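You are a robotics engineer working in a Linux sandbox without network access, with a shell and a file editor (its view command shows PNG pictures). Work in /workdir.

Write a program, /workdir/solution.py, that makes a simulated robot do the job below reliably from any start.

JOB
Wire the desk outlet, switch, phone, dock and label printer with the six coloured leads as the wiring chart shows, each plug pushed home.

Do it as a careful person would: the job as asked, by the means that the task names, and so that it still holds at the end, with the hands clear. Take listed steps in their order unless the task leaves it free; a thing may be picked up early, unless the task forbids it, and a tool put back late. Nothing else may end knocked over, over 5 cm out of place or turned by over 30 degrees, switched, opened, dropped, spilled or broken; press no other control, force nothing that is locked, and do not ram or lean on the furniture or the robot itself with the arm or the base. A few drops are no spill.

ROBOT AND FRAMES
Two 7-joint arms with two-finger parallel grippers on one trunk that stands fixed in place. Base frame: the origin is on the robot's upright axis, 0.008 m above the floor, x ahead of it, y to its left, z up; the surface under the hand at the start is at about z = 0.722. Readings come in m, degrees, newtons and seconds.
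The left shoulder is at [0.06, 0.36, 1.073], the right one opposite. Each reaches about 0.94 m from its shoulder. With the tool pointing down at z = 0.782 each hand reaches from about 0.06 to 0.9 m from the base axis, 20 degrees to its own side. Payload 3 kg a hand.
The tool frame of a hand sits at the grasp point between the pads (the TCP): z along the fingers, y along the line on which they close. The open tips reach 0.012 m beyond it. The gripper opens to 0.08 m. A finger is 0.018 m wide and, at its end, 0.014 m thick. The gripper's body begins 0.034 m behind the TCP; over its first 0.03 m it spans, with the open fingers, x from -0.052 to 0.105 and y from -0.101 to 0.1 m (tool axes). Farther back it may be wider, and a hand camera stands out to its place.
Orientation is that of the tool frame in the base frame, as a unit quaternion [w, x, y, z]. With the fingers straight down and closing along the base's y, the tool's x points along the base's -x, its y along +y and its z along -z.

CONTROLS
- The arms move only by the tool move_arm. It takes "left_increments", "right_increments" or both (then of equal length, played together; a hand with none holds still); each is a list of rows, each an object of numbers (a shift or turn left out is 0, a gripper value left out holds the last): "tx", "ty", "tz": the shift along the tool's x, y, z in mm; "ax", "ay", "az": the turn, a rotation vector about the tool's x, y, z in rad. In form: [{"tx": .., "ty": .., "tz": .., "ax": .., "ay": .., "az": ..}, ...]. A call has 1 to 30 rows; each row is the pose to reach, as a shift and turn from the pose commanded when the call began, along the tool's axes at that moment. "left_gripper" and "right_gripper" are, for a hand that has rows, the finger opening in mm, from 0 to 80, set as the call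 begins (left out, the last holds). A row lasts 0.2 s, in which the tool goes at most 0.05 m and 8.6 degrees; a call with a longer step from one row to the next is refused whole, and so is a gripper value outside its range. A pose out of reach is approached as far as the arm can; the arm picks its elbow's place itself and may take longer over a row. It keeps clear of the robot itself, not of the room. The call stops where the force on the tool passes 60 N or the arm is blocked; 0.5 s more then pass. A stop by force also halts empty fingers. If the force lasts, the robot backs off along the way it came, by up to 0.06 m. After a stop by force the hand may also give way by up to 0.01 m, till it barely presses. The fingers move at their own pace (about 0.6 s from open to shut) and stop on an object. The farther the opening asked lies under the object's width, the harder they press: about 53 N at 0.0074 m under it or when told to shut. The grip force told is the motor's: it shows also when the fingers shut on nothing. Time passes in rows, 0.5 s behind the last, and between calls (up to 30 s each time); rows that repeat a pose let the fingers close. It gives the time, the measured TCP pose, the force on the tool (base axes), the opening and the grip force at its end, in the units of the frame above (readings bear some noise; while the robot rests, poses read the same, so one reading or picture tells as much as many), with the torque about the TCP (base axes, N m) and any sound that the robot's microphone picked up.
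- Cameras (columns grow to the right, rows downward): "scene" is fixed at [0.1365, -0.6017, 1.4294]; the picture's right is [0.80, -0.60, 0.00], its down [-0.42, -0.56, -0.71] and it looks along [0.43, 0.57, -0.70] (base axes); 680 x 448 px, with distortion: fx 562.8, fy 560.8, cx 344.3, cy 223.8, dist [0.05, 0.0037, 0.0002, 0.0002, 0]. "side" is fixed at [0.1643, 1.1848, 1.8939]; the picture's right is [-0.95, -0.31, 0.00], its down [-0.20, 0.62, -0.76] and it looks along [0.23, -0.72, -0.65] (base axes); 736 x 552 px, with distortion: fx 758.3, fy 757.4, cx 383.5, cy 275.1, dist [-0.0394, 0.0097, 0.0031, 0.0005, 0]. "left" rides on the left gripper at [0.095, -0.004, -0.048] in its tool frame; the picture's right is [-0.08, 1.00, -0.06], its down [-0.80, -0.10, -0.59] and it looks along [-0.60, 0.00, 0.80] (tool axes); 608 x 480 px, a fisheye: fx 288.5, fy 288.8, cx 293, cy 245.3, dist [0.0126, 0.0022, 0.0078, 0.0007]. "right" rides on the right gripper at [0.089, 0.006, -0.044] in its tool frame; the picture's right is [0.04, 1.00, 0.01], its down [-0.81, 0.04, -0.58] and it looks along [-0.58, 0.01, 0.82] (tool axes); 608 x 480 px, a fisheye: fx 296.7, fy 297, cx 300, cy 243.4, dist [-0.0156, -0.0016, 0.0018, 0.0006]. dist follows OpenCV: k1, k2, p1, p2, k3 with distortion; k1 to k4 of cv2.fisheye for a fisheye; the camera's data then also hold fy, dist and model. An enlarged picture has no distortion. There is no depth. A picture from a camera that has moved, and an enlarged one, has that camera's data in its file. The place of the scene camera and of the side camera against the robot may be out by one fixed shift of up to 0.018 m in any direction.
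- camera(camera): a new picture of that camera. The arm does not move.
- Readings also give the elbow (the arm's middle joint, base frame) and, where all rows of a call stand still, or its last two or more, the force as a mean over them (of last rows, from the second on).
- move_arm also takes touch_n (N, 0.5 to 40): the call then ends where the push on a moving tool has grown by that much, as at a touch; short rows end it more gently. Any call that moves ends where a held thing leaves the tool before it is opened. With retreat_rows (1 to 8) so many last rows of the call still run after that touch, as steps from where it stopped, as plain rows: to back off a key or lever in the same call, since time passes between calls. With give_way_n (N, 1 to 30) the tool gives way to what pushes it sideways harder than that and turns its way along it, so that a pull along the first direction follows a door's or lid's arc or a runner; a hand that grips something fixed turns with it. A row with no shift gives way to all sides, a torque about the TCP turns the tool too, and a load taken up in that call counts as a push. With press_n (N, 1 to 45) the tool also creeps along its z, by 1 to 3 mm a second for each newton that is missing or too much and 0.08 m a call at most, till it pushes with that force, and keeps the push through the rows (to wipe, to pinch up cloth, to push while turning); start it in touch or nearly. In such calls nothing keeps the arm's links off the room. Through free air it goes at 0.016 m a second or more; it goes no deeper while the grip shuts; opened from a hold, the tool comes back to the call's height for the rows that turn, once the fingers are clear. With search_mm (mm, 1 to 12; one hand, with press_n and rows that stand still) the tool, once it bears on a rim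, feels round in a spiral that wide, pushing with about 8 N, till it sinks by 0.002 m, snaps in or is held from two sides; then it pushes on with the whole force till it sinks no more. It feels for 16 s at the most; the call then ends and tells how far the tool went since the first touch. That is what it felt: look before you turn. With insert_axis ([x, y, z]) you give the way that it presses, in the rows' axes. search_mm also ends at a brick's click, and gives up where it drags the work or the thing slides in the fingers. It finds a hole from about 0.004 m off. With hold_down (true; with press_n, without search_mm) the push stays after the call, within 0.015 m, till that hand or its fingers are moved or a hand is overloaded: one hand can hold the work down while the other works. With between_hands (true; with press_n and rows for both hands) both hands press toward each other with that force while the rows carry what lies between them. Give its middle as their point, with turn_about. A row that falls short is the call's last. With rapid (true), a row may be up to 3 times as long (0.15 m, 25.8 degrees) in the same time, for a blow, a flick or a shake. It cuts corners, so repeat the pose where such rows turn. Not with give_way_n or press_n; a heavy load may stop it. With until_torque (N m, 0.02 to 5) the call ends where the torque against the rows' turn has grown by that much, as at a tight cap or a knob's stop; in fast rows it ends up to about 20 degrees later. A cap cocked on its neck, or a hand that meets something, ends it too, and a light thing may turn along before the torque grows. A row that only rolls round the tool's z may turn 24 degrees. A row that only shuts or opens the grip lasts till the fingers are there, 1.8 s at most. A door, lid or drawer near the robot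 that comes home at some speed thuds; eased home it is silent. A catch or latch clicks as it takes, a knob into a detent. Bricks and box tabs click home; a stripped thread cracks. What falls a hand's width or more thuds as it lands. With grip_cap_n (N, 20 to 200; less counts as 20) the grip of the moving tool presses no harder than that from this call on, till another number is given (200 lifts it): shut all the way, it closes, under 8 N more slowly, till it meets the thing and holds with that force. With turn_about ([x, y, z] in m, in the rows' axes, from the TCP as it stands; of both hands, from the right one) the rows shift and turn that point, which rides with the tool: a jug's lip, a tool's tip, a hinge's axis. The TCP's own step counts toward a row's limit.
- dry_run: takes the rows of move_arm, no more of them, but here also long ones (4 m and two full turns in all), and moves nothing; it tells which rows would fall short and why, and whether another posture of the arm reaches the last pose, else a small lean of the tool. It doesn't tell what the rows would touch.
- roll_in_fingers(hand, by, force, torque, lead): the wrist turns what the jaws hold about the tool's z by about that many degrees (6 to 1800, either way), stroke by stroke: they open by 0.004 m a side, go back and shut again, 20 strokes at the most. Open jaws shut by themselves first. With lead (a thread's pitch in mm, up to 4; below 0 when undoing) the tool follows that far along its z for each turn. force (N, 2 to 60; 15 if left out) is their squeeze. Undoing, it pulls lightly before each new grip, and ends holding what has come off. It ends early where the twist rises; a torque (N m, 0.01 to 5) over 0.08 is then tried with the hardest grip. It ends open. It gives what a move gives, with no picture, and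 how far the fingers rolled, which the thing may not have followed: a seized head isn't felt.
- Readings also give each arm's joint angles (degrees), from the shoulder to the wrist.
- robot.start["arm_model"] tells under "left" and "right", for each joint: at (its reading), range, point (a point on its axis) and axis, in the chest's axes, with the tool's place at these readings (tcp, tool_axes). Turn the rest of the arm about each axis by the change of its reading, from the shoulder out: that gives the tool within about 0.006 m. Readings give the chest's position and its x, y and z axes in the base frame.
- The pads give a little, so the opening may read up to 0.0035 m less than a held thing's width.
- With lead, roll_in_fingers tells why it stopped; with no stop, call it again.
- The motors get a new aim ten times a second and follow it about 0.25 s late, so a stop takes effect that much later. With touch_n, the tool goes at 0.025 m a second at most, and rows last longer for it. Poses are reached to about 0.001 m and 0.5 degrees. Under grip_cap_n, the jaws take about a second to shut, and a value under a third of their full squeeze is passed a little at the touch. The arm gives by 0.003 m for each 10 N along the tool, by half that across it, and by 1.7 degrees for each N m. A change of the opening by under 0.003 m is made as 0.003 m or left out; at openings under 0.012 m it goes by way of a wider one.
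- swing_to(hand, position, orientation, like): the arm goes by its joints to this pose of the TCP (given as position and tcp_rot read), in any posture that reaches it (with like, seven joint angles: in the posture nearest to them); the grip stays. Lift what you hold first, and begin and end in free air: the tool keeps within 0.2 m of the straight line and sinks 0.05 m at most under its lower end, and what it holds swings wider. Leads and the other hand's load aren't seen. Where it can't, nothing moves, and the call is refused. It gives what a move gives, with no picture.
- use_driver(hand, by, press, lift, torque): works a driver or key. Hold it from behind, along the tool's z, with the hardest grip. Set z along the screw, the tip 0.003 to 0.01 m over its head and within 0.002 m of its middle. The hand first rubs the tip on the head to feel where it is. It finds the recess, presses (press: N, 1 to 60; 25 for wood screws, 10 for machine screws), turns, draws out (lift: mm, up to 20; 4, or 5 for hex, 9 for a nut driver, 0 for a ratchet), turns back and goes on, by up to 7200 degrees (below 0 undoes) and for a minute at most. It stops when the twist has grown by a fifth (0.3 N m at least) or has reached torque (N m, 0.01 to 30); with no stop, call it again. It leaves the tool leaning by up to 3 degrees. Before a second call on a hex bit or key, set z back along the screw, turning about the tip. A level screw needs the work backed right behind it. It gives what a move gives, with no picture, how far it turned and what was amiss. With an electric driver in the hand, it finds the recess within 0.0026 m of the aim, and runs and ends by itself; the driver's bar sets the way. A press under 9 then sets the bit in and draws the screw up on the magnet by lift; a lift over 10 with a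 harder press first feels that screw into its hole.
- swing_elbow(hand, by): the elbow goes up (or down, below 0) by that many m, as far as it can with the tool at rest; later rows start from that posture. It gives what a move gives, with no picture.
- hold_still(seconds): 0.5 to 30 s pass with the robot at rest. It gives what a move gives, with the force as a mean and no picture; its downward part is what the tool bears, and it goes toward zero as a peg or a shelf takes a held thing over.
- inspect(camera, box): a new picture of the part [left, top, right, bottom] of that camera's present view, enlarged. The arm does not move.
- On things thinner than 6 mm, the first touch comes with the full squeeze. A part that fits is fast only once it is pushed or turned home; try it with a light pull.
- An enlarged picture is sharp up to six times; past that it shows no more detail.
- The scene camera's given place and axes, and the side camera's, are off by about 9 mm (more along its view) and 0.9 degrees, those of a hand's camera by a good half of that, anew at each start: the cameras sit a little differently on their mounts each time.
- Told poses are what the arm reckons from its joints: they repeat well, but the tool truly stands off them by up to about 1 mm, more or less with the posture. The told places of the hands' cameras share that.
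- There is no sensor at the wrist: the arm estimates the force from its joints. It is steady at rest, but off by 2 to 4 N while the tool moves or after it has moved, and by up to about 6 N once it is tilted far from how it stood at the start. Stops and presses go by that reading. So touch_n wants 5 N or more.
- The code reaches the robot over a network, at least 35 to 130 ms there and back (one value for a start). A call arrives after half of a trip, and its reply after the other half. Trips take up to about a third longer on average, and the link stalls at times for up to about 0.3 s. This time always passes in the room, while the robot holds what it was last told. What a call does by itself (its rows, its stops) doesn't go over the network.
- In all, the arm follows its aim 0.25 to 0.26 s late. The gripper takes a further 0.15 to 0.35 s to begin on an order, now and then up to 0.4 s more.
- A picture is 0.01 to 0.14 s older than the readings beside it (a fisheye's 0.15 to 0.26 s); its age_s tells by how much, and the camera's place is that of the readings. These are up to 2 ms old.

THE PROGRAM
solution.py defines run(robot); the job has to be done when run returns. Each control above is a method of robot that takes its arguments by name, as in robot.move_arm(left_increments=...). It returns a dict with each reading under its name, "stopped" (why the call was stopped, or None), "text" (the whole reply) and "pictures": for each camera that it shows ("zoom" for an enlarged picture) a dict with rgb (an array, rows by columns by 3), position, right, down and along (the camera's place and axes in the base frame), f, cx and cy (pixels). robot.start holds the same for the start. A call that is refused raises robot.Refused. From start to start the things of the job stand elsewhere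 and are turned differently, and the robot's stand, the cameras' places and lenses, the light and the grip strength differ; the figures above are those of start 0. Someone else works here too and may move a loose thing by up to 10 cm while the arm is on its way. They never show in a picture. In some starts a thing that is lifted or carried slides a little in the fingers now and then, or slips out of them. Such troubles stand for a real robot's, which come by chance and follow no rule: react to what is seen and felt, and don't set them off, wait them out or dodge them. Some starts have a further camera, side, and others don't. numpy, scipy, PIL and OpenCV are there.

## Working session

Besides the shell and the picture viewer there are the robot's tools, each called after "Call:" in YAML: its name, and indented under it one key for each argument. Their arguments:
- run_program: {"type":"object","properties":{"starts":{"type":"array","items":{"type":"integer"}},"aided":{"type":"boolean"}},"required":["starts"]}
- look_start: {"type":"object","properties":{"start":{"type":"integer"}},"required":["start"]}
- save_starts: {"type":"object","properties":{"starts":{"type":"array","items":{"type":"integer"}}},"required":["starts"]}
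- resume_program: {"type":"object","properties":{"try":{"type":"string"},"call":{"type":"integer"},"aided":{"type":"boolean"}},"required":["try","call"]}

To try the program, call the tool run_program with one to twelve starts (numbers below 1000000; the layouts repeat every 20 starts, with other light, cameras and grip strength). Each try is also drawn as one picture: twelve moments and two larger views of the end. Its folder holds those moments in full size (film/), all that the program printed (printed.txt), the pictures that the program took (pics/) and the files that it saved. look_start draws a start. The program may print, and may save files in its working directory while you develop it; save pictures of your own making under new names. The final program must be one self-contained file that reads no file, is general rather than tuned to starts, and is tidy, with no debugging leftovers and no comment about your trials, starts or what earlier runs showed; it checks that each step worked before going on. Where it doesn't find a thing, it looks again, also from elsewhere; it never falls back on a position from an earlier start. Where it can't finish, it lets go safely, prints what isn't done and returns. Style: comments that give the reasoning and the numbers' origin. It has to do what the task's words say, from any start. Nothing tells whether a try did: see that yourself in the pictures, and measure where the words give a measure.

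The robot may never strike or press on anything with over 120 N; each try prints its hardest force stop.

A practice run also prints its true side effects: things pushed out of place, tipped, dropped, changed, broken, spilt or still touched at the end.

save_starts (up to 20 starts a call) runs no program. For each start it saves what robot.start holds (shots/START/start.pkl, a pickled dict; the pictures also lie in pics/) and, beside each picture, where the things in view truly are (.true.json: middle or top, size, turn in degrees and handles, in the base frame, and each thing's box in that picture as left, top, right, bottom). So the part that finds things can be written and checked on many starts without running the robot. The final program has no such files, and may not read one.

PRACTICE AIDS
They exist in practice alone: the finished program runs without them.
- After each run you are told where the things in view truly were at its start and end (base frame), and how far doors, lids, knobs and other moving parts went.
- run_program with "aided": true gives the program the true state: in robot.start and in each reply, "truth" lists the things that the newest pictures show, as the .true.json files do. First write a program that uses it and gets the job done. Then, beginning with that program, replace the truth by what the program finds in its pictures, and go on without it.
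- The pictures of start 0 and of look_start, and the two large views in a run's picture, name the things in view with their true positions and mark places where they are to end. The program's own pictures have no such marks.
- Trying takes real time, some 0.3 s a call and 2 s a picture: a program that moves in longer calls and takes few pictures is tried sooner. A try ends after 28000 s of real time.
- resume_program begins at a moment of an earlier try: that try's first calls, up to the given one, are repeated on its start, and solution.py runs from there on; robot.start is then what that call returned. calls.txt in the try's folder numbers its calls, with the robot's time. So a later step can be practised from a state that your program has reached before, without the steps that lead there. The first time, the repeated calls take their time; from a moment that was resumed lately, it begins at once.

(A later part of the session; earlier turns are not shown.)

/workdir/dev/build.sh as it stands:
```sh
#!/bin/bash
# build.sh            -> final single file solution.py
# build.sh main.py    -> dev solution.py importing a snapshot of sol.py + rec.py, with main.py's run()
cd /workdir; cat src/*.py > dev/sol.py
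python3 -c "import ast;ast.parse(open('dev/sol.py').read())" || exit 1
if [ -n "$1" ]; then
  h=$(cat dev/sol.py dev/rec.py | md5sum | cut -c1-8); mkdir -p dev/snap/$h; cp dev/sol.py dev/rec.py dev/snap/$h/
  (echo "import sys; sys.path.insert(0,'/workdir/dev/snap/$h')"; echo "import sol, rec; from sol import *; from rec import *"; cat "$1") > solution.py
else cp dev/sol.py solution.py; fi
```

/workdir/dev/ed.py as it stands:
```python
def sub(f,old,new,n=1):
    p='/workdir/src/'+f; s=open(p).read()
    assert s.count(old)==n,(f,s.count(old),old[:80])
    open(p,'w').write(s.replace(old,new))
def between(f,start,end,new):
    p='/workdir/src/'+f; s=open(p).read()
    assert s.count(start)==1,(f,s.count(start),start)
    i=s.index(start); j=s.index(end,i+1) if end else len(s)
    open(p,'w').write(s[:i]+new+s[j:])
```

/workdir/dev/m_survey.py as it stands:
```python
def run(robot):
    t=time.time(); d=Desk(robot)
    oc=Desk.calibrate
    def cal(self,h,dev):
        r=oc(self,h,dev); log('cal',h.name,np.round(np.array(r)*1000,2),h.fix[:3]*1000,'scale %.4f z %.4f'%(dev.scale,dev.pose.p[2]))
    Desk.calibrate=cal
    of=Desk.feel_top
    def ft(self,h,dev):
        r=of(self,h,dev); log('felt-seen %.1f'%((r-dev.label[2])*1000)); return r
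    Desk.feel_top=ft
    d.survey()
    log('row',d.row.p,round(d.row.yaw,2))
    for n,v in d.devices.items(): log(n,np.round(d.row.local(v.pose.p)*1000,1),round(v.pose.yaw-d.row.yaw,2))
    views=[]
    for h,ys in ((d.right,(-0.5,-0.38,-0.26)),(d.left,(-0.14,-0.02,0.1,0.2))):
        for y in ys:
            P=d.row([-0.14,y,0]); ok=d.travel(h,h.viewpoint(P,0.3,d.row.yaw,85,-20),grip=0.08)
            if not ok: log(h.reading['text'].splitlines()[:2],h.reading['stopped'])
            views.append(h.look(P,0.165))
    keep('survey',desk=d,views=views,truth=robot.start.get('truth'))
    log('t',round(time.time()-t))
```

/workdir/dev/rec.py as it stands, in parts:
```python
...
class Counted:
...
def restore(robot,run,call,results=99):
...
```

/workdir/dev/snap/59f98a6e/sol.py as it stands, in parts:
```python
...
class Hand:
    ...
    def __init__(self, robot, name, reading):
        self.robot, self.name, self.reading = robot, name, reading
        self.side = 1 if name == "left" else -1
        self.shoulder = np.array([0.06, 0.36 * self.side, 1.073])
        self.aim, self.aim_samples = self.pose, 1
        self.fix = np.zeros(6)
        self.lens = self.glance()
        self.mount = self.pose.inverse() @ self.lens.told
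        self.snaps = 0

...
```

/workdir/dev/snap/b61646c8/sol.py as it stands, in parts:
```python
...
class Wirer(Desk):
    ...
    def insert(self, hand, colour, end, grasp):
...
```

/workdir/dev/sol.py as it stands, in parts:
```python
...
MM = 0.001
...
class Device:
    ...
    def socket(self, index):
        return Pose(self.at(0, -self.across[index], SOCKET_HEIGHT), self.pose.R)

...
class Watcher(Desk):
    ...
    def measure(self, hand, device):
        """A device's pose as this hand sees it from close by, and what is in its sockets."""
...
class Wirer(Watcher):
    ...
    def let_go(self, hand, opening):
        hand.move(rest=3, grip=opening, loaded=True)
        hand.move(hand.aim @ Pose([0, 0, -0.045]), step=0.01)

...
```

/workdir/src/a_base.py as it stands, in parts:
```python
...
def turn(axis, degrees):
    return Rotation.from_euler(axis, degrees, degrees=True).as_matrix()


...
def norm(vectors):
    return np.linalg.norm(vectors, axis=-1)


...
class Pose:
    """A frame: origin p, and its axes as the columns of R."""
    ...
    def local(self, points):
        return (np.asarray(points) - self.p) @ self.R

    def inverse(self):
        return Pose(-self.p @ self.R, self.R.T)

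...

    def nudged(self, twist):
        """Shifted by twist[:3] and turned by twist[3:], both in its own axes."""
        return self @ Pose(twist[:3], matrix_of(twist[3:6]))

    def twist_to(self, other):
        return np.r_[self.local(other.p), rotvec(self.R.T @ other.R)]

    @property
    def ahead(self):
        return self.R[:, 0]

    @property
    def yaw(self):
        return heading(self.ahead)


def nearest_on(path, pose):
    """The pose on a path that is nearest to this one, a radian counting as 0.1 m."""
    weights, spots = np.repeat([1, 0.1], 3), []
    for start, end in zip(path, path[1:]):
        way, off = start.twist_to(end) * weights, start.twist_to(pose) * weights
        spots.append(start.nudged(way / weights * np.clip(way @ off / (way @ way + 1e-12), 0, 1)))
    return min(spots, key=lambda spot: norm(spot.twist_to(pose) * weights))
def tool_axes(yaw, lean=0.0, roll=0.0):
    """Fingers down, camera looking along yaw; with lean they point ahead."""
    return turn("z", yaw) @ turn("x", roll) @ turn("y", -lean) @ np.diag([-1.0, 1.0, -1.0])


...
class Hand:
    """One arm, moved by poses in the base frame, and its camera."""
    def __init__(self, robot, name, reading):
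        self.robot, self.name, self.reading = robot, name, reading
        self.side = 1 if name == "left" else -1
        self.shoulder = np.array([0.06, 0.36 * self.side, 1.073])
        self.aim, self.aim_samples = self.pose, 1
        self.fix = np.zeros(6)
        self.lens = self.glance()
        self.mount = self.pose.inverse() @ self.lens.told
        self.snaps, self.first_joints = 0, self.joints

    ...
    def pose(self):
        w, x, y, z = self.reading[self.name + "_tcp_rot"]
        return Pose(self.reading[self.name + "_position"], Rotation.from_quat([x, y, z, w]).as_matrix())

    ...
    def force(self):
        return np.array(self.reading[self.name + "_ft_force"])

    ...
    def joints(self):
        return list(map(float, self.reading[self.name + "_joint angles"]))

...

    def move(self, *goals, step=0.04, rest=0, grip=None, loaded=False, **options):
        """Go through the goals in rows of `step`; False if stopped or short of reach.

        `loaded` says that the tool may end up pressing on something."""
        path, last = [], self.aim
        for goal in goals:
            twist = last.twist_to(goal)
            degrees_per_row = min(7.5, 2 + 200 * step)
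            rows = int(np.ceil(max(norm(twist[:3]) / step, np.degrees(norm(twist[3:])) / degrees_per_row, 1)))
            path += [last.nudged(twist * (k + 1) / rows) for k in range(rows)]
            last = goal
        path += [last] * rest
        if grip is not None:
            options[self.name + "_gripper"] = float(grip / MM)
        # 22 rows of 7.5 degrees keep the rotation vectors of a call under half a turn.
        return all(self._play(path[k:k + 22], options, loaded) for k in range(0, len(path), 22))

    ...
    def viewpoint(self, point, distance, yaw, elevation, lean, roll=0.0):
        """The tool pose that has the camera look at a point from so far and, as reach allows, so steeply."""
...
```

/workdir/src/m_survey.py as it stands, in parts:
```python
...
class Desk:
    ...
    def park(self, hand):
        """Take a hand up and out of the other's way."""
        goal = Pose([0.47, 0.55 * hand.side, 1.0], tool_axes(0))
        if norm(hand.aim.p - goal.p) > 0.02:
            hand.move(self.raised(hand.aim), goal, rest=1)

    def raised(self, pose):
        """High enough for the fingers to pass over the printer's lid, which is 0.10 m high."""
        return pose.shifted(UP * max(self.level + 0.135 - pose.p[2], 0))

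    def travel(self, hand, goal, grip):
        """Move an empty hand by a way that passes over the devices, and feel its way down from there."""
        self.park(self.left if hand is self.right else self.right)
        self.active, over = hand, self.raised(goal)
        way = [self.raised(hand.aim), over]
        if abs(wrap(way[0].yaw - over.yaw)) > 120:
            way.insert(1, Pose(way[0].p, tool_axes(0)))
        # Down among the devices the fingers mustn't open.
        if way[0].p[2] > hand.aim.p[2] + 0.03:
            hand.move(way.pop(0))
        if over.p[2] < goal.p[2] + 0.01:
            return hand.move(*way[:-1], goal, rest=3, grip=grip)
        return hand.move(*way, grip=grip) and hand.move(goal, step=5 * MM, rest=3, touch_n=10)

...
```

```bash
cd /workdir && cat > dev/m_probe.py <<'E'
def run(robot):
    R=Counted(robot); r=R.hold_still(seconds=0.5); h=Hand(R,'right',r)
    print(h.first_joints)
    def st(t): print(t,h.pose.p,np.rint(h.joints),h.reading['right_elbow'],h.reading['time_s'])
    def flip():
        for k in range(4):
            if abs(h.joints[2])>120: break
            for yaw,el in ((-50,54),(0,84),(50,54)):
                h.move(h.viewpoint(np.array([0.42,-0.34,0.73]),0.23,yaw,el,min(72-el,5)))
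            h.move(Pose([0.6,-0.4,0.87],tool_axes(0,22)),rest=3)
        st('flipped')
    def swing(goal,like):
        try:
            h.reading=R.swing_to(hand='right',position=goal.p.tolist(),orientation=np.roll(Rotation.from_matrix(goal.R).as_quat(),1).tolist(),like=like)
            h.aim,h.aim_samples=h.pose,0
            print([l for l in h.reading['text'].splitlines() if not l.startswith(('left','right_','chest','time'))])
        except R.Refused as e: print('refused',e)
        st('swung')
    flip(); h.move(Pose([0.54,-0.38,0.99],tool_axes(0,0)),rest=3); st('over')
    swing(Pose([0.47,-0.55,1.0],tool_axes(0)),h.first_joints)
    flip(); h.move(Pose([0.47,-0.55,1.0],tool_axes(0,0)),rest=3); st('park')
    swing(Pose([0.47,-0.55,1.0],tool_axes(0)),h.first_joints)
    flip(); h.move(Pose([0.6,-0.4,0.95],tool_axes(0,10)),rest=3); st('over')
    swing(Pose([0.57,-0.36,1.0],tool_axes(0)),[0,0,0,130,0,50,0])
    flip(); h.move(Pose([0.68,-0.36,1.0],tool_axes(0,0)),rest=3); st('far')
    swing(Pose([0.68,-0.36,1.0],tool_axes(0)),[0,20,0,105,0,55,0])
    flip(); h.move(Pose([0.45,-0.36,1.02],tool_axes(0,0)),rest=3); st('near')
    swing(Pose([0.45,-0.36,1.02],tool_axes(0)),[0,-20,0,150,0,50,0])
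E
dev/build.sh dev/m_probe.py; ls runs | tail -5; head -3 runs/018*/calls.txt
```

```text
017_start28
017_start33
017_start35
017_start36
018_start23
1 1.1 s hold_still
2 2.2 s hold_still
3 2.2 s camera
```

Call:
resume_program:
  try: "017_start23"
  call: 1

```text
start 23: the program ran to its end; ended at 126 s after 52 calls; force stops 0; side effects: none; picture: runs/019_start23/film.png
truly, at the start (base frame, m): yellow lead middle [0.477, 0.062, 0.726]; yellow plug middle [0.572, 0.102, 0.729], turned -99.0 degrees; yellow plug middle [0.597, 0.034, 0.729], turned -87.0 degrees; black lead middle [0.602, 0.195, 0.725]; black plug middle [0.733, 0.205, 0.728], turned -80.0 degrees; black plug middle [0.674, 0.169, 0.728], turned -73.0 degrees; blue lead middle [0.49, -0.13, 0.727]; blue plug middle [0.564, -0.141, 0.729], turned -142.0 degrees; blue plug middle [0.61, -0.167, 0.729], turned -94.0 degrees; green lead middle [0.485, -0.074, 0.726]; green plug middle [0.582, -0.054, 0.728], turned -97.0 degrees; green plug middle [0.604, -0.077, 0.728], turned -82.0 degrees; red lead middle [0.481, -0.387, 0.726]; red plug middle [0.549, -0.499, 0.729], turned -174.0 degrees; red plug middle [0.515, -0.44, 0.729], turned -113.0 degrees; white lead middle [0.455, -0.288, 0.726]
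truly, at the end (base frame, m): yellow lead middle [0.477, 0.062, 0.726]; yellow plug middle [0.572, 0.102, 0.729], turned -99.0 degrees; yellow plug middle [0.597, 0.034, 0.729], turned -87.0 degrees; black lead middle [0.602, 0.195, 0.725]; black plug middle [0.733, 0.205, 0.728], turned -80.0 degrees; black plug middle [0.674, 0.169, 0.728], turned -73.0 degrees; blue lead middle [0.49, -0.13, 0.727]; blue plug middle [0.564, -0.141, 0.729], turned -142.0 degrees; blue plug middle [0.61, -0.167, 0.729], turned -94.0 degrees; green lead middle [0.485, -0.074, 0.726]; green plug middle [0.582, -0.054, 0.728], turned -97.0 degrees; green plug middle [0.604, -0.077, 0.728], turned -82.0 degrees; red lead middle [0.481, -0.387, 0.726]; red plug middle [0.549, -0.499, 0.729], turned -174.0 degrees; red plug middle [0.515, -0.44, 0.729], turned -113.0 degrees; white lead middle [0.455, -0.288, 0.726]
[0.2, -7.8, 3.3, 136.4, 0.6, 51.4, 3.1]
flipped [ 0.6002 -0.4001  0.8701] [ 117.  -28. -130.  135.  -72.   14.   49.] [0.2037, -0.5037, 1.3278] 20.9
over [ 0.5401 -0.38    0.9899] [ 78. -26. -78. 136. -32.  54.  21.] [0.113, -0.4979, 1.3638] 22.9
[]
swung [ 0.4698 -0.5502  1.0001] [ -8. -11. -17. 142.  -4.  49. -22.] [0.0708, -0.3862, 1.3981] 26.1
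flipped [ 0.6002 -0.4     0.8699] [ 109.  -33. -122.  134.  -79.   20.   52.] [0.1962, -0.535, 1.313] 44.8
park [ 0.4705 -0.55    0.9998] [ 52. -40. -73. 139. -44.  62.   8.] [0.0111, -0.5541, 1.3309] 47.2
[]
swung [ 0.4706 -0.5497  0.9997] [ -7. -11. -17. 142.  -5.  48. -22.] [0.071, -0.386, 1.3979] 49.7
flipped [ 0.5999 -0.4     0.8699] [ 112.  -31. -125.  135.  -76.   17.   50.] [0.199, -0.5219, 1.3202] 68.8
over [ 0.5999 -0.4002  0.9501] [  96.  -30. -100.  132.  -46.   40.   27.] [0.158, -0.519, 1.3411] 70.5
[]
swung [ 0.5697 -0.3599  1.0003] [  8.  -2.  -8. 132.  -0.  50.   0.] [0.1341, -0.361, 1.3911] 74.1
flipped [ 0.6006 -0.4001  0.8698] [ 151.  -17. -162.  141.  -33.    2.   21.] [0.22, -0.418, 1.352] 92.8
far [ 0.6794 -0.3597  0.9995] [ 137.  -23. -132.  107.  -20.   58.   13.] [0.2291, -0.4351, 1.3419] 94.8
[]
swung [ 0.6799 -0.3603  0.9995] [  2.  16.  -2. 108.   0.  56.  -0.] [0.2279, -0.358, 1.3529] 99.4
flipped [ 0.5999 -0.4     0.87  ] [ 151.  -17. -162.  141.  -33.    2.   21.] [0.22, -0.4181, 1.352] 118.6
near [ 0.4502 -0.36    1.0199] [ 134.   33. -135.  150.   27.   58.  -21.] [0.0161, -0.2311, 1.37] 121.0
[]
swung [ 0.4504 -0.3604  1.0201] [ -0. -24.   0. 152.   0.  52.   0.] [0.007, -0.3601, 1.3951] 126.3
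```

```bash
cd /workdir && cat > /tmp/e.py <<'E'
import sys; sys.path.insert(0,'dev')
from ed import *
between('src/a_base.py','    @property\n    def joints(self):','    def move(self','''    @property
    def twisted(self):
        """Round trips of the tool near the shoulder wind up the upper arm and the forearm, which
        in plain postures are turned by under 50 degrees, till the joints meet their ends."""
        upper_arm, _, forearm = self.reading[self.name + "_joint angles"][2:5]
        return abs(upper_arm) > 60 or abs(forearm) > 90

    def swing(self, goal):
        """Go by the joints to a pose in free air, with the elbow on top and nothing twisted."""
        with suppress(self.robot.Refused):
            self.reading = self.robot.swing_to(hand=self.name, position=goal.p.tolist(), like=[0, 0, 0, 130, 0, 50, 0],
                                               orientation=np.roll(Rotation.from_matrix(goal.R).as_quat(), 1).tolist())
            self.aim, self.aim_samples = self.pose, 0

''')
sub('src/a_base.py','self.snaps, self.first_joints = 0, self.joints','self.snaps = 0')
sub('src/m_survey.py','''        if norm(hand.aim.p - goal.p) > 0.02:
            hand.move(self.raised(hand.aim), goal, rest=1)
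''','''        there = norm(hand.aim.p - goal.p) < 0.02 or hand.move(self.raised(hand.aim), goal, rest=1)
        if (hand.twisted or not there) and hand.aim.p[2] > self.level + 0.1:
            hand.swing(goal)
''')
sub('src/m_survey.py','''        self.active, over = hand''','''        if hand.twisted:
            self.park(hand)
        self.active, over = hand''')
E
cat dev/ed.py; python3 /tmp/e.py 2>&1 | tail; sed -n 205,245p src/a_base.py; python3 dev/sum.py -f 017_start{20,21,22,23,24,26,28,33,35} 2>&1 | cut -c1-190 | tail -120
```

```text
def sub(f,old,new,n=1):
    p='/workdir/src/'+f; s=open(p).read()
    assert s.count(old)==n,(f,s.count(old),old[:80])
    open(p,'w').write(s.replace(old,new))
def between(f,start,end,new):
    p='/workdir/src/'+f; s=open(p).read()
    assert s.count(start)==1,(f,s.count(start),start)
    i=s.index(start); j=s.index(end,i+1) if end else len(s)
    open(p,'w').write(s[:i]+new+s[j:])
        ^^^^^^^^^^^^^^^^^^
    ...<11 lines>...
    
    
    ''')
    ^^^^
  File "/workdir/dev/ed.py", line 6, in between
    p='/workdir/src/'+f; s=open(p).read()
                           ~~~~^^^
FileNotFoundError: [Errno 2] No such file or directory: '/workdir/src/src/a_base.py'
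        self.mount = self.pose.inverse() @ self.lens.told
        self.snaps, self.first_joints = 0, self.joints

    @property
    def pose(self):
        w, x, y, z = self.reading[self.name + "_tcp_rot"]
        return Pose(self.reading[self.name + "_position"], Rotation.from_quat([x, y, z, w]).as_matrix())

    @property
    def force(self):
        return np.array(self.reading[self.name + "_ft_force"])

    @property
    def opening(self):
        return self.reading[self.name + "_opening"]

    @property
    def joints(self):
        return list(map(float, self.reading[self.name + "_joint angles"]))

    def raise_elbow(self):
        """Round trips of the tool let the elbow wander sideways and down, till joints meet their ends."""
        aside = unit(np.cross(self.pose([0, 0, -0.21]) - self.shoulder, UP))
        if abs((self.reading[self.name + "_elbow"] - self.shoulder) @ aside) > 0.1:
            with suppress(self.robot.Refused):
                self.reading = self.robot.swing_elbow(hand=self.name, by=0.3)
                self.aim, self.aim_samples = self.pose, 0

    def unwind(self):
        """In free air, go back to the first posture if the shoulder has come out twisted."""
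        if abs(self.joints[2] - self.first_joints[2]) > 70:
            with suppress(self.robot.Refused):
                self.reading = self.robot.swing_to(
                    hand=self.name, position=self.aim.p.tolist(), like=self.first_joints,
                    orientation=np.roll(Rotation.from_matrix(self.aim.R).as_quat(), 1).tolist())
                self.aim, self.aim_samples = self.pose, 0

    def move(self, *goals, step=0.04, rest=0, grip=None, loaded=False, **options):
        """Go through the goals in rows of `step`; False if stopped or short of reach.

        `loaded` says that the tool may end up pressing on something."""
172 gre DOCK1 #18 [-97,-105,5][19,-0,-3]c2.4l22 X
182 blu SWIT2 #21 [-122,-173,6][-41,0,2]c0.1l8 SLIP[9.8 0.4 -0.6 -1.9 -1.6 -0.2] h0.68#24 10:-2.1 28:3.6* =>-0.2(0.73) 
261 bla OUTL1 #37 [-22,195,6][33,0,-0]NO GRASP X
272 whi PRIN0 #40 [-86,-408,5][-21,2,-1]c2.8l15 X
401 whi PRIN0 #66 [-66,-288,7][-37,10,-0]cov c8.5l30 X
412 bla OUTL1 #68 [-22,195,6][33,-0,-0]NO GRASP PINCH14 [0.8 0.0] GRIP1.50/5.00 X
509 whi DOCK2 #86 [-74,-258,5][-47,0,0]cov c8.2l22 X
555 gre DOCK1 #96 [-79,-122,7][52,7,-10]c2.3l22 X
562 gre DOCK1 #98 [-79,-121,7][51,7,-9]c2.5l22 SLIP[12.9 -0.1 -2.3 0.3 -3.4 0.1] h0.53#101 10:-8.5 28:-8.5 40:-8.6 S44:4.6 =>-0.1(0.81) 
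601 whi PRIN0 #106 [-73,-257,5][-46,2,2]cov c9.7l22 #108 PINCH32 [2.2 0.0] GRIP1.70/5.00 CARRYSTOP X
638 whi DOCK2 #111 [-105,-269,10][18,-5,1]cov c6.0l15 X
685 whi DOCK2 #121 [-45,-284,27][3,-4,-40]cov NO GRASP X
692 whi DOCK2 #123 [-66,-236,9][-122,-2,-13]cov NO GRASP #125 PINCH10 None #126 X
711 whi DOCK2 #128 [-71,-252,20][-131,-5,-2]cov NO GRASP #130 PINCH18 [15.7 9.4] X
732 whi DOCK2 #133 [-17,-261,5][5,0,-9]cov NO GRASP X
739 whi DOCK2 #135 X
752 whi DOCK2 #137 #138 PINCH5 None #139 X
772 whi DOCK2 #141 [-105,-270,14][43,6,1]cov c10.0l22 #143 PINCH31 [2.4 0.0] X
793 whi DOCK2 #146 [-64,-245,13][-132,-21,-1]cov NO GRASP #148 PINCH10 None #149 X
1127 whi DOCK2 #226 [-57,-232,8][-131,-14,-4]cov NO GRASP X
1134 whi DOCK2 #228 #229 PINCH7 [16.8 10.0] X
1154 whi DOCK2 #232 #233 PINCH29 None #234 X
1174 whi DOCK2 #236 [-46,-243,28][66,15,19]cov c5.7l15 #238 PINCH9 [7.4 4.7] X
1195 whi DOCK2 #241 [-102,-265,8][41,-2,-6]cov c10.0l22 #243 PINCH25 [14.9 8.2] X
== 017_start24
154 gre DOCK1 #16 [-90,-130,5][-3,-0,-2]NO GRASP X
244 whi DOCK2 #34 [-75,-275,5][39,2,-2]NO GRASP X
251 red PHON2 X
316 whi DOCK2 #48 [-77,-281,6][37,2,-0]NO GRASP PINCH16 [0.0 0.0] GRIP5.20/5.00 CARRYSTOP X
341 whi DOCK2 #52 [-95,-377,5][8,1,-1]NO GRASP X
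348 red DOCK0 #54 [-68,-488,6][-45,-0,-0]NO GRASP X
354 whi DOCK2 #56 [-95,-378,5][8,1,-2]NO GRASP PINCH11 [0.0 0.0] GRIP5.10/5.00 X
377 whi DOCK2 #60 [-136,-331,5][38,2,-0]NO GRASP X
420 whi DOCK2 #69 [-135,-331,5][44,2,-0]NO GRASP PINCH16 [0.0 0.0] X
444 whi DOCK2 #73 [-115,-370,5][29,2,-0]NO GRASP X
451 whi DOCK2 #75 [-115,-370,5][29,1,-1]NO GRASP PINCH14 [0.0 0.0] GRIP5.10/5.00 X
514 yel SWIT1 #87 [-89,43,6][-65,0,6]c0.0l15 SLIP[0.2 -0.4 -0.7 -7.3 -11.9 0.3] h0.70#90 10:-4.2 28:-0.3* =>-0.3(0.88) 
587 bla OUTL1 #101 [-41,138,6][5,-0,-0]c3.6l15 X
594 bla OUTL1 #103 [-41,138,6][5,0,-0]c4.1l15 PINCH9 [0.8 0.0] GRIP1.60/5.00 CARRYSTOP X
619 bla OUTL1 #107 [-182,150,5][34,0,-2]c0.0l8 TOUCH15.6 X
717 gre DOCK1 #126 [-50,-130,6][49,2,-1]NO GRASP X
724 gre DOCK1 #128 [-50,-130,5][49,-0,-6]NO GRASP PINCH12 [1.1 0.0] GRIP1.90/5.00 CARRYSTOP X
749 gre DOCK1 #132 [-201,-326,5][-57,-0,3]NO GRASP X
756 gre DOCK1 #134 [-201,-326,4][-57,-0,4]NO GRASP PINCH17 [0.1 0.0] CARRYSTOP X
780 gre DOCK1 #138 [-164,-345,5][-37,0,-1]NO GRASP X
787 gre DOCK1 #140 [-164,-345,5][-38,-0,-7]NO GRASP PINCH15 [0.1 0.0] CARRYSTOP X
811 gre DOCK1 #144 [-128,-338,5][-25,0,-3]NO GRASP X
818 gre DOCK1 #146 [-128,-338,5][-25,0,-3]NO GRASP PINCH13 [0.1 0.0] CARRYSTOP X
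842 whi DOCK2 #150 [-87,-373,5][18,1,-2]NO GRASP PINCH13 [0.0 0.0] X
866 whi DOCK2 #154 [-137,-335,6][44,2,-0]NO GRASP PINCH16 [0.6 0.0] GRIP2.10/5.00 X
890 whi DOCK2 #158 [-108,-367,6][27,1,-1]NO GRASP PINCH14 [0.0 0.0] X
914 gre DOCK1 #162 [-185,-310,6][-13,4,2]NO GRASP X
921 whi DOCK2 #164 [-198,-347,6][60,1,-1]NO GRASP X
927 gre DOCK1 #166 [-185,-310,6][-13,4,2]NO GRASP PINCH15 [0.0 0.0] GRIP5.40/5.00 X
951 gre DOCK1 #170 [-156,-331,6][-13,4,1]NO GRASP X
958 gre DOCK1 #172 [-156,-331,6][-13,3,-0]NO GRASP PINCH14 [0.8 0.0] GRIP2.20/5.00 X
982 whi DOCK2 #176 [-198,-347,6][62,2,-3]cov NO GRASP PINCH12 [0.0 0.0] GRIP5.30/5.00 X
1007 whi DOCK2 #180 [-152,-364,5][40,1,-0]NO GRASP X
1014 whi DOCK2 #182 [-152,-363,5][39,2,-0]NO GRASP PINCH16 [0.0 0.0] GRIP5.50/5.00 CARRYSTOP X
1038 gre DOCK1 #186 [-150,-321,6][2,3,3]NO GRASP PINCH13 [0.0 0.0] GRIP5.50/5.00 X
1063 gre DOCK1 #190 [-100,-332,6][3,4,-1]NO GRASP X
1070 gre DOCK1 #192 [-100,-333,7][3,4,3]NO GRASP PINCH13 [0.0 0.0] GRIP5.50/5.00 X
1093 gre DOCK1 #196 [-174,-318,6][-4,3,-1]NO GRASP PINCH14 [0.0 0.0] GRIP5.60/5.00 X
1167 whi DOCK2 #208 [-113,-372,5][20,1,-0]NO GRASP PINCH13 [0.0 0.0] GRIP5.40/5.00 X
1191 whi DOCK2 #212 [-88,-375,5][11,1,-2]NO GRASP PINCH12 [0.0 0.0] GRIP5.40/5.00 X
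1240 whi DOCK2 #220 [-161,-363,5][42,1,-0]NO GRASP PINCH17 [0.0 0.0] X
1265 gre DOCK1 #224 [-117,-331,6][4,3,-2]NO GRASP PINCH12 [0.0 0.0] GRIP5.40/5.00 X
1289 gre DOCK1 #228 [-166,-312,6][1,3,0]NO GRASP PINCH13 [0.0 0.0] GRIP5.60/5.00 X
1314 whi DOCK2 #232 [-114,-372,5][20,1,1]NO GRASP PINCH13 [0.0 0.0] GRIP5.10/5.00 X
1338 whi DOCK2 #236 [-88,-376,5][10,1,-1]NO GRASP PINCH13 [0.0 0.0] GRIP5.30/5.00 X
1387 whi DOCK2 #244 [-161,-364,5][41,1,-0]NO GRASP PINCH16 [0.0 0.0] X
1412 gre DOCK1 #248 [-117,-331,6][4,3,-3]NO GRASP PINCH12 [0.0 0.0] GRIP5.40/5.00 X
== 017_start26
230 bla SWIT0 #31 [-115,118,5][-6,0,-4]cov c5.3l22 X
241 yel SWIT1 #33 [-63,-42,8][59,3,7]c1.7l30 SLIP[5.6 0.1 -0.8 -4.9 -2.5 0.5] h0.77#36 10:2.2* 28:2.2* =>-0.3(0.89) 
395 whi PRIN0 #64 [-127,-291,5][-15,0,3]cov c4.9l22 X
405 red DOCK0 #67 [-97,-313,8][-51,8,2]c9.6l8 X
415 bla SWIT0 #69 [-116,119,5][-7,-0,-4]c0.0l8 h0.46#72 10:-8.2 S20:-0.3 28:-0.3* =>-0.1(0.66) 
452 bla OUTL1 #76 [-121,181,5][46,-0,-4]c2.7l-0 X
494 whi PRIN0 #86 [-127,-291,5][-15,0,2]cov c5.8l15 PINCH12 [0.9 0.0] X
522 whi DOCK2 #90 [-105,-284,5][27,0,0]c6.2l22 X
569 red DOCK0 #100 [-110,-326,7][-53,4,3]c0.3l8 SLIP[5.4 -0.1 0.8 0.1 -2.8 0.4] h0.73#103 10:-3.7 28:-0.3* =>-0.1(0.86) 
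605 whi DOCK2 #107 [-105,-281,5][59,0,-0]cov c9.8l15 PINCH15 [0.1 0.0] X
== 017_start28
185 bla SWIT0 #22 [-125,119,5][-21,0,1]c3.5l8 X
426 gre DOCK1 #70 [-58,-45,6][-2,2,-0]cov c9.9l15 X
433 bla OUTL1 #72 [-99,123,5][-49,0,4]c2.6l8 X
476 bla OUTL1 #81 [-49,125,5][0,-0,0]c0.0l8 h0.51#84 10:-7.6 S20:-5.2 28:-3.8 40:-0.5* =>-1.2(0.80) 
515 gre PHON1 #89 [-82,-29,5][-5,0,-2]c3.2l22 X
526 gre DOCK1 #91 [-57,-45,6][-2,2,-0]cov c9.8l15 #93 PINCH34 [3.2 0.0] GRIP1.70/5.00 X
558 gre PHON1 #97 [-168,-169,5][59,1,-13]c0.0l22 h0.63#100 10:-9.7 S20:-7.5 28:-2.1* =>-0.4(0.81) 
600 gre DOCK1 #104 [-147,-254,5][-19,1,-2]c0.0l8 SLIP[6.1 0.2 -2.8 1.9 -5.1 -0.4] h0.65#107 10:-3.4 28:-2.1 40:-1.8 =>-6.9(0.85) X
639 gre DOCK1 #112 [-20,-333,27][-0,0,0]c0.0l8 10:-6.8 28:-6.7 40:-6.7 S44:-6.1 =>-5.9(0.85) X
676 gre DOCK1 #119 [-19,-333,26][-0,0,0]c0.0l8 10:-5.9 28:-5.9 40:-5.9 S44:-5.3 =>-5.3(0.86) X
== 017_start33
275 bla OUTL1 #39 [-141,204,5][61,-0,-5]c0.0l-0 h0.52#42 10:-8.2 S20:-4.3 28:-1.4* =>-1.0(0.78) 
351 whi DOCK2 #55 [-69,-333,5][11,1,1]c0.0l22 h0.72#58 10:-7.0 S20:-0.7 28:-0.6* =>-0.6(0.91) 
392 gre DOCK1 #62 [-109,-127,5][-34,0,7]c0.2l15 h0.51#65 10:-13.2 S20:-6.2 28:-4.0 40:-0.6* =>-0.1(0.85) 
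432 gre PHON1 #70 [-22,-115,5][32,0,1]NO GRASP X
443 red PHON2 #73 [-147,-355,6][19,0,5]c6.9l8 X
453 gre PHON1 #76 [-22,-115,5][32,0,-3]c0.0l21 SLIP[-4.2 -0.9 -1.4 0.3 13.5 -0.2] h0.66#79 10:-15.1 S20:-15.1 =>-1.5(0.08) X
533 red PHON2 #91 [-147,-355,6][18,1,4]c6.7l8 PINCH12 [0.3 0.0] GRIP1.50/5.00 CARRYSTOP X
640 gre PHON1 #111 [-107,-117,5][49,-0,-5]cov c7.7l8 PINCH16 [0.2 0.0] GRIP1.50/5.00 X
== 017_start35
116 yel SWIT1 #8 [-109,8,6][34,1,-0]c0.0l8 h0.74#11 10:-10.2 S20:-5.8 28:-0.5* =>-0.5(0.89) 
198 bla SWIT0 #23 [-41,108,6][1,0,5]c0.0l15 h0.53#26 10:-7.5 S20:-0.3 28:-0.3* =>-0.6(0.65) 
271 whi PRIN0 #38 [-141,-278,5][-22,0,1]c0.0l22 HOVER0.48 h0.69#41 10:-6.8 S20:-8.0 =>-1.9(0.22) X
318 whi PRIN0 X
384 whi DOCK2 #57 [-95,-324,6][30,1,0]c0.7l15 HOVER0.52 h0.66#60 10:-7.3 S20:-5.1 28:-4.6 40:-1.7* =>-1.9(0.85) X
463 gre DOCK1 #71 [-50,-106,5][13,0,-3]c1.2l15 SLIP[0.3 0.9 -2.9 2.6 13.1 -0.5] h0.65#74 10:-12.4 S20:-12.4 =>-1.9(0.13) X
501 blu SWIT2 #77 [-77,-200,6][-5,1,1]c3.5l8 X
507 gre DOCK1 #79 [-184,-341,5][-35,-0,-7]c0.0l15 SLIP[1.1 0.9 -2.2 6.1 10.9 0.1] h0.75#82 10:-12.6 S20:-7.9 28:-7.5 40:-7.6 S44:-7.3 CARRYSTOP =>-7.8(0.84) X
549 gre DOCK1 #86 [-21,-334,29][0,0,0]c0.0l15 10:-7.9 28:-5.6 40:-4.9 S44:-0.2 =>-0.2(0.83) 
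586 blu SWIT2 #92 [-77,-200,6][-5,1,1]c3.5l8 PINCH12 [2.3 0.3] GRIP2.40/5.00 X
610 gre PHON1 #97 [-255,-52,7][107,2,-7]c0.0l8 h0.58#100 10:-9.8 S20:-5.8 28:-3.1 40:-0.5* =>-0.8(0.81) 
654 blu SWIT2 #104 [-187,-36,6][22,2,-0]c0.0l8 h0.64#107 10:-10.1 S20:-5.1 28:-0.6* =>-0.1(0.78) 
732 red PHON2 #120 [-100,-397,6][32,1,-0]cov c9.7l8 X
742 red PHON2 #123 [-100,-397,6][32,1,-0]cov c9.6l8 PINCH15 [2.5 0.0] TOUCH4.0 X
803 red PHON2 #135 [-56,-364,7][-54,0,4]cov c3.4l14 X
814 red PHON2 #138 [-56,-363,6][-54,0,5]cov c2.7l21 SLIP[6.4 1.0 -0.4 -1.6 5.0 0.1] h0.61#141 10:-8.8 28:-0.9 40:2.9* =>-0.8(0.78) 
```

```bash
cd /workdir && sed -i "s#'src/#'#" /tmp/e.py && python3 /tmp/e.py 2>&1 | tail; grep -n -E "^(6[0-9][0-9]|7[0-3][0-9])\|" runs/017_start28/log.txt | grep -E "push|search|held|fits|mouth|measure DOCK|gripped" | cut -c1-200 | head -50; sed -n '/^61[0-9] /p;/^62[0-4] /p;/^65[0-9] /p' runs/017_start28/moves.txt | cut -c1-170
```

```text
218:612|2365s gripped 10.10 11.13 [-0.1 1.0 1.2] 
220:616|2388s fits 0.48 [0.3 0.6 -0.2 1.9 -0.2 -0.3] 0.65 [6.1 0.2 -2.8 1.9 -5.1 -0.4] 
221:616|2388s held 0.65 #107
222:616|2388s mouth [0.0 -0.6 -1.1] 
223:620|2405s push 10 False [-3.4 0.0 -0.9] [0.0 -0.3 -0.3] [-0.1 -0.9 1.6] 0 
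224:622|2409s push 28 False [-2.1 -0.0 -1.1] [0.0 -0.1 -0.1] [-3.5 1.3 4.3] 0 
225:624|2417s push 40 False [-1.8 0.1 -1.2] [0.0 0.2 -0.1] [-5.1 -1.0 4.9] 0 
226:625|2418s pushed #108
227:632|2427s measure DOCK right [-0.5 -333.7 -0.8] -0.32 0 0.84 [-0.5 0.3 0.1] 1 0.85 [-6.9 0.2 2.1] 2 0.92 [-0.4 0.0 0.2] #109
231:644|2445s measure DOCK right [-0.7 -333.9 -0.5] -0.33 0 0.81 [-0.4 0.2 0.2] 1 0.85 [-6.9 0.2 2.3] 2 0.88 [-0.4 0.1 0.3] #111
235:655|2467s gripped 10.20 11.13 [-1.7 -1.1 0.5] 
236:656|2468s push 10 False [-6.8 -0.4 -0.0] [0.0 -0.4 0.4] [-1.1 -0.6 0.7] 0 
237:658|2473s push 28 False [-6.7 -0.3 -0.0] [0.0 0.1 0.0] [-3.2 -0.8 0.2] 0 
238:660|2476s push 40 False [-6.7 -0.3 0.1] [0.0 -0.0 0.2] [-6.0 -1.1 0.5] 0 
239:661|2496s search 44 [-6.1 -0.1 -0.3] [-11.9 -4.4 0.0] 0 None 
240:662|2497s pushed #115
241:669|2506s measure DOCK right [-0.5 -333.9 -0.8] -0.32 0 0.84 [-0.4 0.3 0.1] 1 0.85 [-5.9 0.1 1.9] 2 0.92 [-0.4 0.0 0.2] #116
245:681|2524s measure DOCK right [-0.5 -333.9 -1.0] -0.34 0 0.84 [-0.4 0.3 0.1] 1 0.86 [-5.9 0.1 2.0] 2 0.92 [-0.4 0.0 0.2] #118
249:692|2557s gripped 10.40 11.13 [1.8 -0.4 0.9] 
250:693|2558s push 10 False [-5.9 -0.1 0.0] [-0.2 0.1 -0.4] [1.5 -0.6 0.9] 0 
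251:695|2561s push 28 False [-5.9 -0.0 -0.1] [0.0 0.1 -0.1] [0.3 -0.1 1.8] 0 
252:697|2564s push 40 False [-5.9 -0.1 -0.1] [-0.0 -0.1 0.0] [-2.1 -0.1 2.7] 0 
253:698|2573s search 44 [-5.3 -0.0 -0.1] [-0.3 -2.4 3.2] 0 stopped in row 5 (right hand): it sank and bears again, or is held from two sides; the commanded pose is now the measured one 
254:699|2574s pushed #122
255:706|2582s measure DOCK right [-0.6 -333.9 -0.8] -0.32 0 0.83 [-0.4 0.3 0.1] 1 0.86 [-5.3 0.9 1.5] 2 0.91 [-0.4 0.0 0.2] #123
259:718|2599s measure DOCK right [-0.3 -333.8 -0.9] -0.32 0 0.84 [-0.4 0.3 0.1] 1 0.86 [-5.3 0.9 1.5] 2 0.92 [-0.4 -0.0 0.2] #125
263:729|2619s gripped 10.20 11.13 [2.4 -0.9 0.3] 
264:730|2620s push 10 False [-5.2 0.2 0.1] [-0.4 -0.6 -0.0] [2.0 -1.0 0.0] 0 
265:732|2624s push 28 False [-5.1 0.0 0.1] [0.0 -0.1 0.1] [1.6 -0.9 -0.1] 0 
266:734|2628s push 40 False [-5.0 -0.0 0.2] [0.0 -0.1 0.1] [-1.4 -0.0 0.7] 0 
267:735|2647s search 44 [-4.8 -0.2 0.1] [-6.9 -2.1 0.5] 0 None 
268:736|2648s pushed #129
611 right 12 {'touch_n': 9} [0.6295, -0.1037, 0.75] [-0.3, 1.0, 1.3] 0.0234 0.0 [-116.1, -52.7, 141.5, 107.7, 49.9, 32.9, 11.9] []
612 right 3 {'right_gripper': 0.0} [0.6296, -0.1037, 0.7501] [-0.1, 1.0, 1.2] 0.0101 54.2 [-116.1, -52.7, 141.5, 107.7, 49.9, 32.9, 11.9] []
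613 right 22 {'touch_n': 12} [0.6706, -0.1339, 0.7957] [0.4, 0.1, -0.3] 0.0101 53.7 [-121.3, -48.9, 140.4, 105.4, 46.8, 35.6, 1.6] []
614 right 22 {'touch_n': 12} [0.7327, -0.179, 0.7682] [-0.2, 1.8, 2.1] 0.0101 53.8 [-131.6, -57.5, 142.0, 93.2, 53.1, 39.0, -17.6] []
615 right 3 {'touch_n': 12} [0.7327, -0.1794, 0.7682] [-0.1, 1.7, 2.0] 0.0101 53.8 [-131.7, -57.5, 142.0, 93.2, 53.0, 39.1, -17.6] []
617 right 8 {'touch_n': 10} [0.7409, -0.1793, 0.7758] [0.2, 2.0, 1.2] 0.0101 53.4 [-132.0, -60.1, 139.2, 87.3, 47.7, 47.8, -12.3] []
618 right 5 {'touch_n': 10} [0.7442, -0.1789, 0.7759] [-0.6, 1.8, 1.0] 0.0101 54.2 [-132.4, -60.5, 139.2, 86.3, 47.6, 48.2, -12.0] []
619 right 5 {'touch_n': 10} [0.7477, -0.1785, 0.7753] [-0.1, 1.3, 1.5] 0.0101 54.2 [-133.1, -61.2, 139.3, 84.8, 47.5, 49.2, -11.8] []
620 right 22 {'touch_n': 10} [0.7589, -0.1783, 0.7748] [-0.1, -0.9, 1.6] 0.0101 53.2 [-134.4, -62.8, 139.2, 81.5, 47.4, 50.6, -11.1] ["stopped in row 15 (right hand): the
621 right 1 {} [0.7589, -0.1783, 0.7748] [-0.1, -0.4, 2.2] 0.0101 54.6 [-134.4, -62.8, 139.2, 81.5, 47.4, 50.6, -11.1] []
622 right 17 {'touch_n': 28} [0.7603, -0.1783, 0.7747] [-3.6, 1.2, 4.3] 0.0101 53.9 [-134.7, -63.3, 139.0, 80.6, 47.3, 51.4, -10.9] ["stopped in row 10 (right hand): the 
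623 right 1 {} [0.7603, -0.1782, 0.7746] [-3.4, 0.5, 3.8] 0.0101 54.1 [-134.4, -63.2, 138.9, 80.9, 47.4, 50.8, -10.9] []
624 right 19 {'touch_n': 40} [0.7605, -0.1781, 0.7746] [-5.1, -1.2, 4.9] 0.0101 54.3 [-134.3, -63.5, 138.6, 80.6, 47.5, 51.2, -10.7] ["stopped in row 12 (right hand): the
651 right 8 {'right_gripper': 23.129978808097786} [0.7539, -0.179, 0.8715] [-1.4, -0.7, 1.2] 0.0228 0.1 [-125.9, -53.3, 130.7, 90.7, 48.1, 50.1, -12.8] []
652 right 15 {'touch_n': 10} [0.7539, -0.1787, 0.8122] [0.6, 1.0, -0.2] 0.0228 0.1 [-128.1, -58.9, 134.1, 89.0, 51.9, 46.3, -14.6] []
654 right 13 {'touch_n': 9} [0.7593, -0.1787, 0.7727] [-1.4, -0.5, 0.5] 0.0228 0.0 [-130.4, -63.6, 136.3, 85.5, 54.0, 44.5, -15.0] []
655 right 3 {'right_gripper': 0.0} [0.7593, -0.1788, 0.7728] [-1.7, -1.1, 0.5] 0.0102 53.6 [-130.4, -63.6, 136.3, 85.5, 54.1, 44.5, -15.0] []
656 right 15 {'touch_n': 10} [0.7594, -0.1787, 0.7728] [-1.1, -0.6, 0.7] 0.0102 53.9 [-130.4, -63.7, 136.3, 85.5, 54.1, 44.6, -15.0] ["stopped in row 4 (right hand): the 
657 right 1 {} [0.7594, -0.1787, 0.7728] [-1.0, -0.4, 0.6] 0.0101 54.1 [-130.4, -63.7, 136.3, 85.4, 54.1, 44.7, -15.0] []
658 right 21 {'touch_n': 28} [0.7595, -0.1786, 0.7728] [-3.2, -0.9, 0.2] 0.0101 54.0 [-130.3, -63.8, 136.1, 85.3, 54.2, 44.8, -15.0] ["stopped in row 9 (right hand): the 
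659 right 1 {} [0.7595, -0.1786, 0.7729] [-1.0, -0.3, -1.7] 0.0101 54.1 [-130.4, -63.8, 136.1, 85.3, 54.1, 45.0, -14.9] []
```

```bash
cd /workdir && cat > dev/m_probe.py <<'E'
def run(robot):
    w=restore(robot,'017_start28',655); hand=w.right; end=('DOCK',1)
    seat=w.seat(end); held=hand.pose.inverse()@w.seat(end,6.9*MM)
    def st(t): print(t,seat.local((hand.pose@held).p)/MM,hand.force@seat.R,hand.snaps,hand.reading['time_s'],hand.reading['stopped'])
    st('start')
    mouth=w.devices['DOCK'].socket(1)
    start=hand.aim
    def tilt(p,y): return mouth@Pose(R=turn('y',p)@turn('z',y))@mouth.inverse()
    last=Pose()
    for p,y in ((0,0),(6,0),(0,0),(-3,0),(-6,0),(0,0),(0,3),(0,-3),(0,0)):
        hand.move(tilt(p,y)@last.inverse()@hand.aim,step=0.5*MM,rest=3,press_n=22,insert_axis=list(seat.ahead@hand.aim.R),loaded=True)
        last=tilt(p,y); st((p,y)); print([l for l in hand.reading['text'].splitlines() if not l.startswith(('left','right_','chest','time'))])
        hand.aim=Pose(hand.aim.p+seat.ahead*((hand.pose.p-hand.aim.p)@seat.ahead),hand.aim.R)
    w.let_go(hand,hand.opening+9*MM)
    w.measure(hand,w.devices['DOCK']); print(w.gaps[end]/MM)
E
dev/build.sh dev/m_probe.py
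```

```text
(no output)
```

Call:
resume_program:
  try: "017_start28"
  call: 655

```text
start 28: the program ran to its end; ended at 1605 s after 20 calls; force stops 0; side effects: none; picture: runs/020_start28/film.png
truly, at the start (base frame, m): yellow lead middle [0.566, 0.134, 0.739]; yellow plug middle [0.621, 0.232, 0.742], turned -45.0 degrees; yellow plug middle [0.689, 0.15, 0.742], turned -82.0 degrees; black lead middle [0.568, 0.335, 0.739]; black plug middle [0.665, 0.275, 0.741], turned -137.0 degrees; black plug middle [0.639, 0.27, 0.741], turned -108.0 degrees; blue lead middle [0.554, -0.022, 0.744]; blue plug middle [0.654, -0.024, 0.744], turned -100.0 degrees; blue plug middle [0.653, -0.057, 0.742], turned -98.0 degrees; green lead middle [0.556, 0.042, 0.74]; green plug middle [0.659, 0.111, 0.741], turned -53.0 degrees; green plug middle [0.661, 0.023, 0.741], turned -82.0 degrees; red lead middle [0.611, -0.261, 0.739]; red plug middle [0.731, -0.28, 0.742], turned -107.0 degrees; red plug middle [0.693, -0.318, 0.742], turned -119.0 degrees; white lead middle [0.587, -0.175, 0.738]
truly, at the end (base frame, m): yellow lead middle [0.652, 0.239, 0.752]; yellow plug middle [0.749, 0.331, 0.764], turned -87.0 degrees; yellow plug middle [0.758, 0.156, 0.764], turned -88.0 degrees; black lead middle [0.647, 0.236, 0.75]; black plug middle [0.749, 0.291, 0.765], turned -91.0 degrees; black plug middle [0.754, 0.197, 0.763], turned -87.0 degrees; blue lead middle [0.66, 0.068, 0.749]; blue plug middle [0.76, 0.115, 0.764], turned -87.0 degrees; blue plug middle [0.768, 0.037, 0.764], turned -87.0 degrees; green lead middle [0.67, -0.09, 0.753]; green plug middle [0.77, -0.006, 0.764], turned -87.0 degrees; green plug middle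 [0.774, -0.178, 0.764], turned -88.0 degrees; red lead middle [0.665, -0.104, 0.749]; red plug middle [0.772, -0.049, 0.764], turned -87.0 degrees; red plug middle [0.772, -0.139, 0.764], turned -88.0 degrees; white lead middle [0.673, -0.263, 0.75]
start [-6.9 -0.   0. ] [-1.7482 -1.1286  0.7   ] 0 1568.9 None
(0, 0) [-6.4107  0.1701 -0.0108] [-20.2524  -3.265    4.3   ] 0 1570.5 None
["right joints allow a turn about the tool's z of: [140.0, -210.0]"]
(6, 0) [-6.6065  0.3675 -0.4145] [-22.026  -2.591   1.1  ] 0 1572.9 None
["right joints allow a turn about the tool's z of: [130.0, -210.0]"]
(0, 0) [-4.0151  0.4687 -1.8757] [-18.3251  -2.6442   1.9   ] 0 1575.3 None
["right joints allow a turn about the tool's z of: [140.0, -210.0]"]
(-3, 0) [-3.6742  0.2837 -3.1193] [-23.5703  -3.628    4.9   ] 0 1577.0 None
["right joints allow a turn about the tool's z of: [140.0, -210.0]"]
(-6, 0) [-3.4838  0.3515 -3.4433] [-23.0328  -5.1516   5.8   ] 0 1578.8 None
["right joints allow a turn about the tool's z of: [140.0, -210.0]"]
(0, 0) [-2.2718  0.5083 -1.9532] [-17.4176  -2.4816   2.    ] 0 1581.0 None
["right joints allow a turn about the tool's z of: [130.0, -210.0]"]
(0, 3) [-1.5595 -0.2674 -1.9622] [-21.0434  -3.0321   2.7   ] 1 1582.7 None
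["right joints allow a turn about the tool's z of: [140.0, -200.0]", 'heard: snap']
(0, -3) [-1.2282  1.0453 -1.8551] [-24.5818  -3.8864   4.6   ] 1 1584.9 None
["right joints allow a turn about the tool's z of: [130.0, -210.0]"]
(0, 0) [-1.0092  0.4944 -1.7778] [-23.5957  -1.8254   4.3   ] 1 1586.7 None
["right joints allow a turn about the tool's z of: [130.0, -210.0]"]
0.8349421496733634
```

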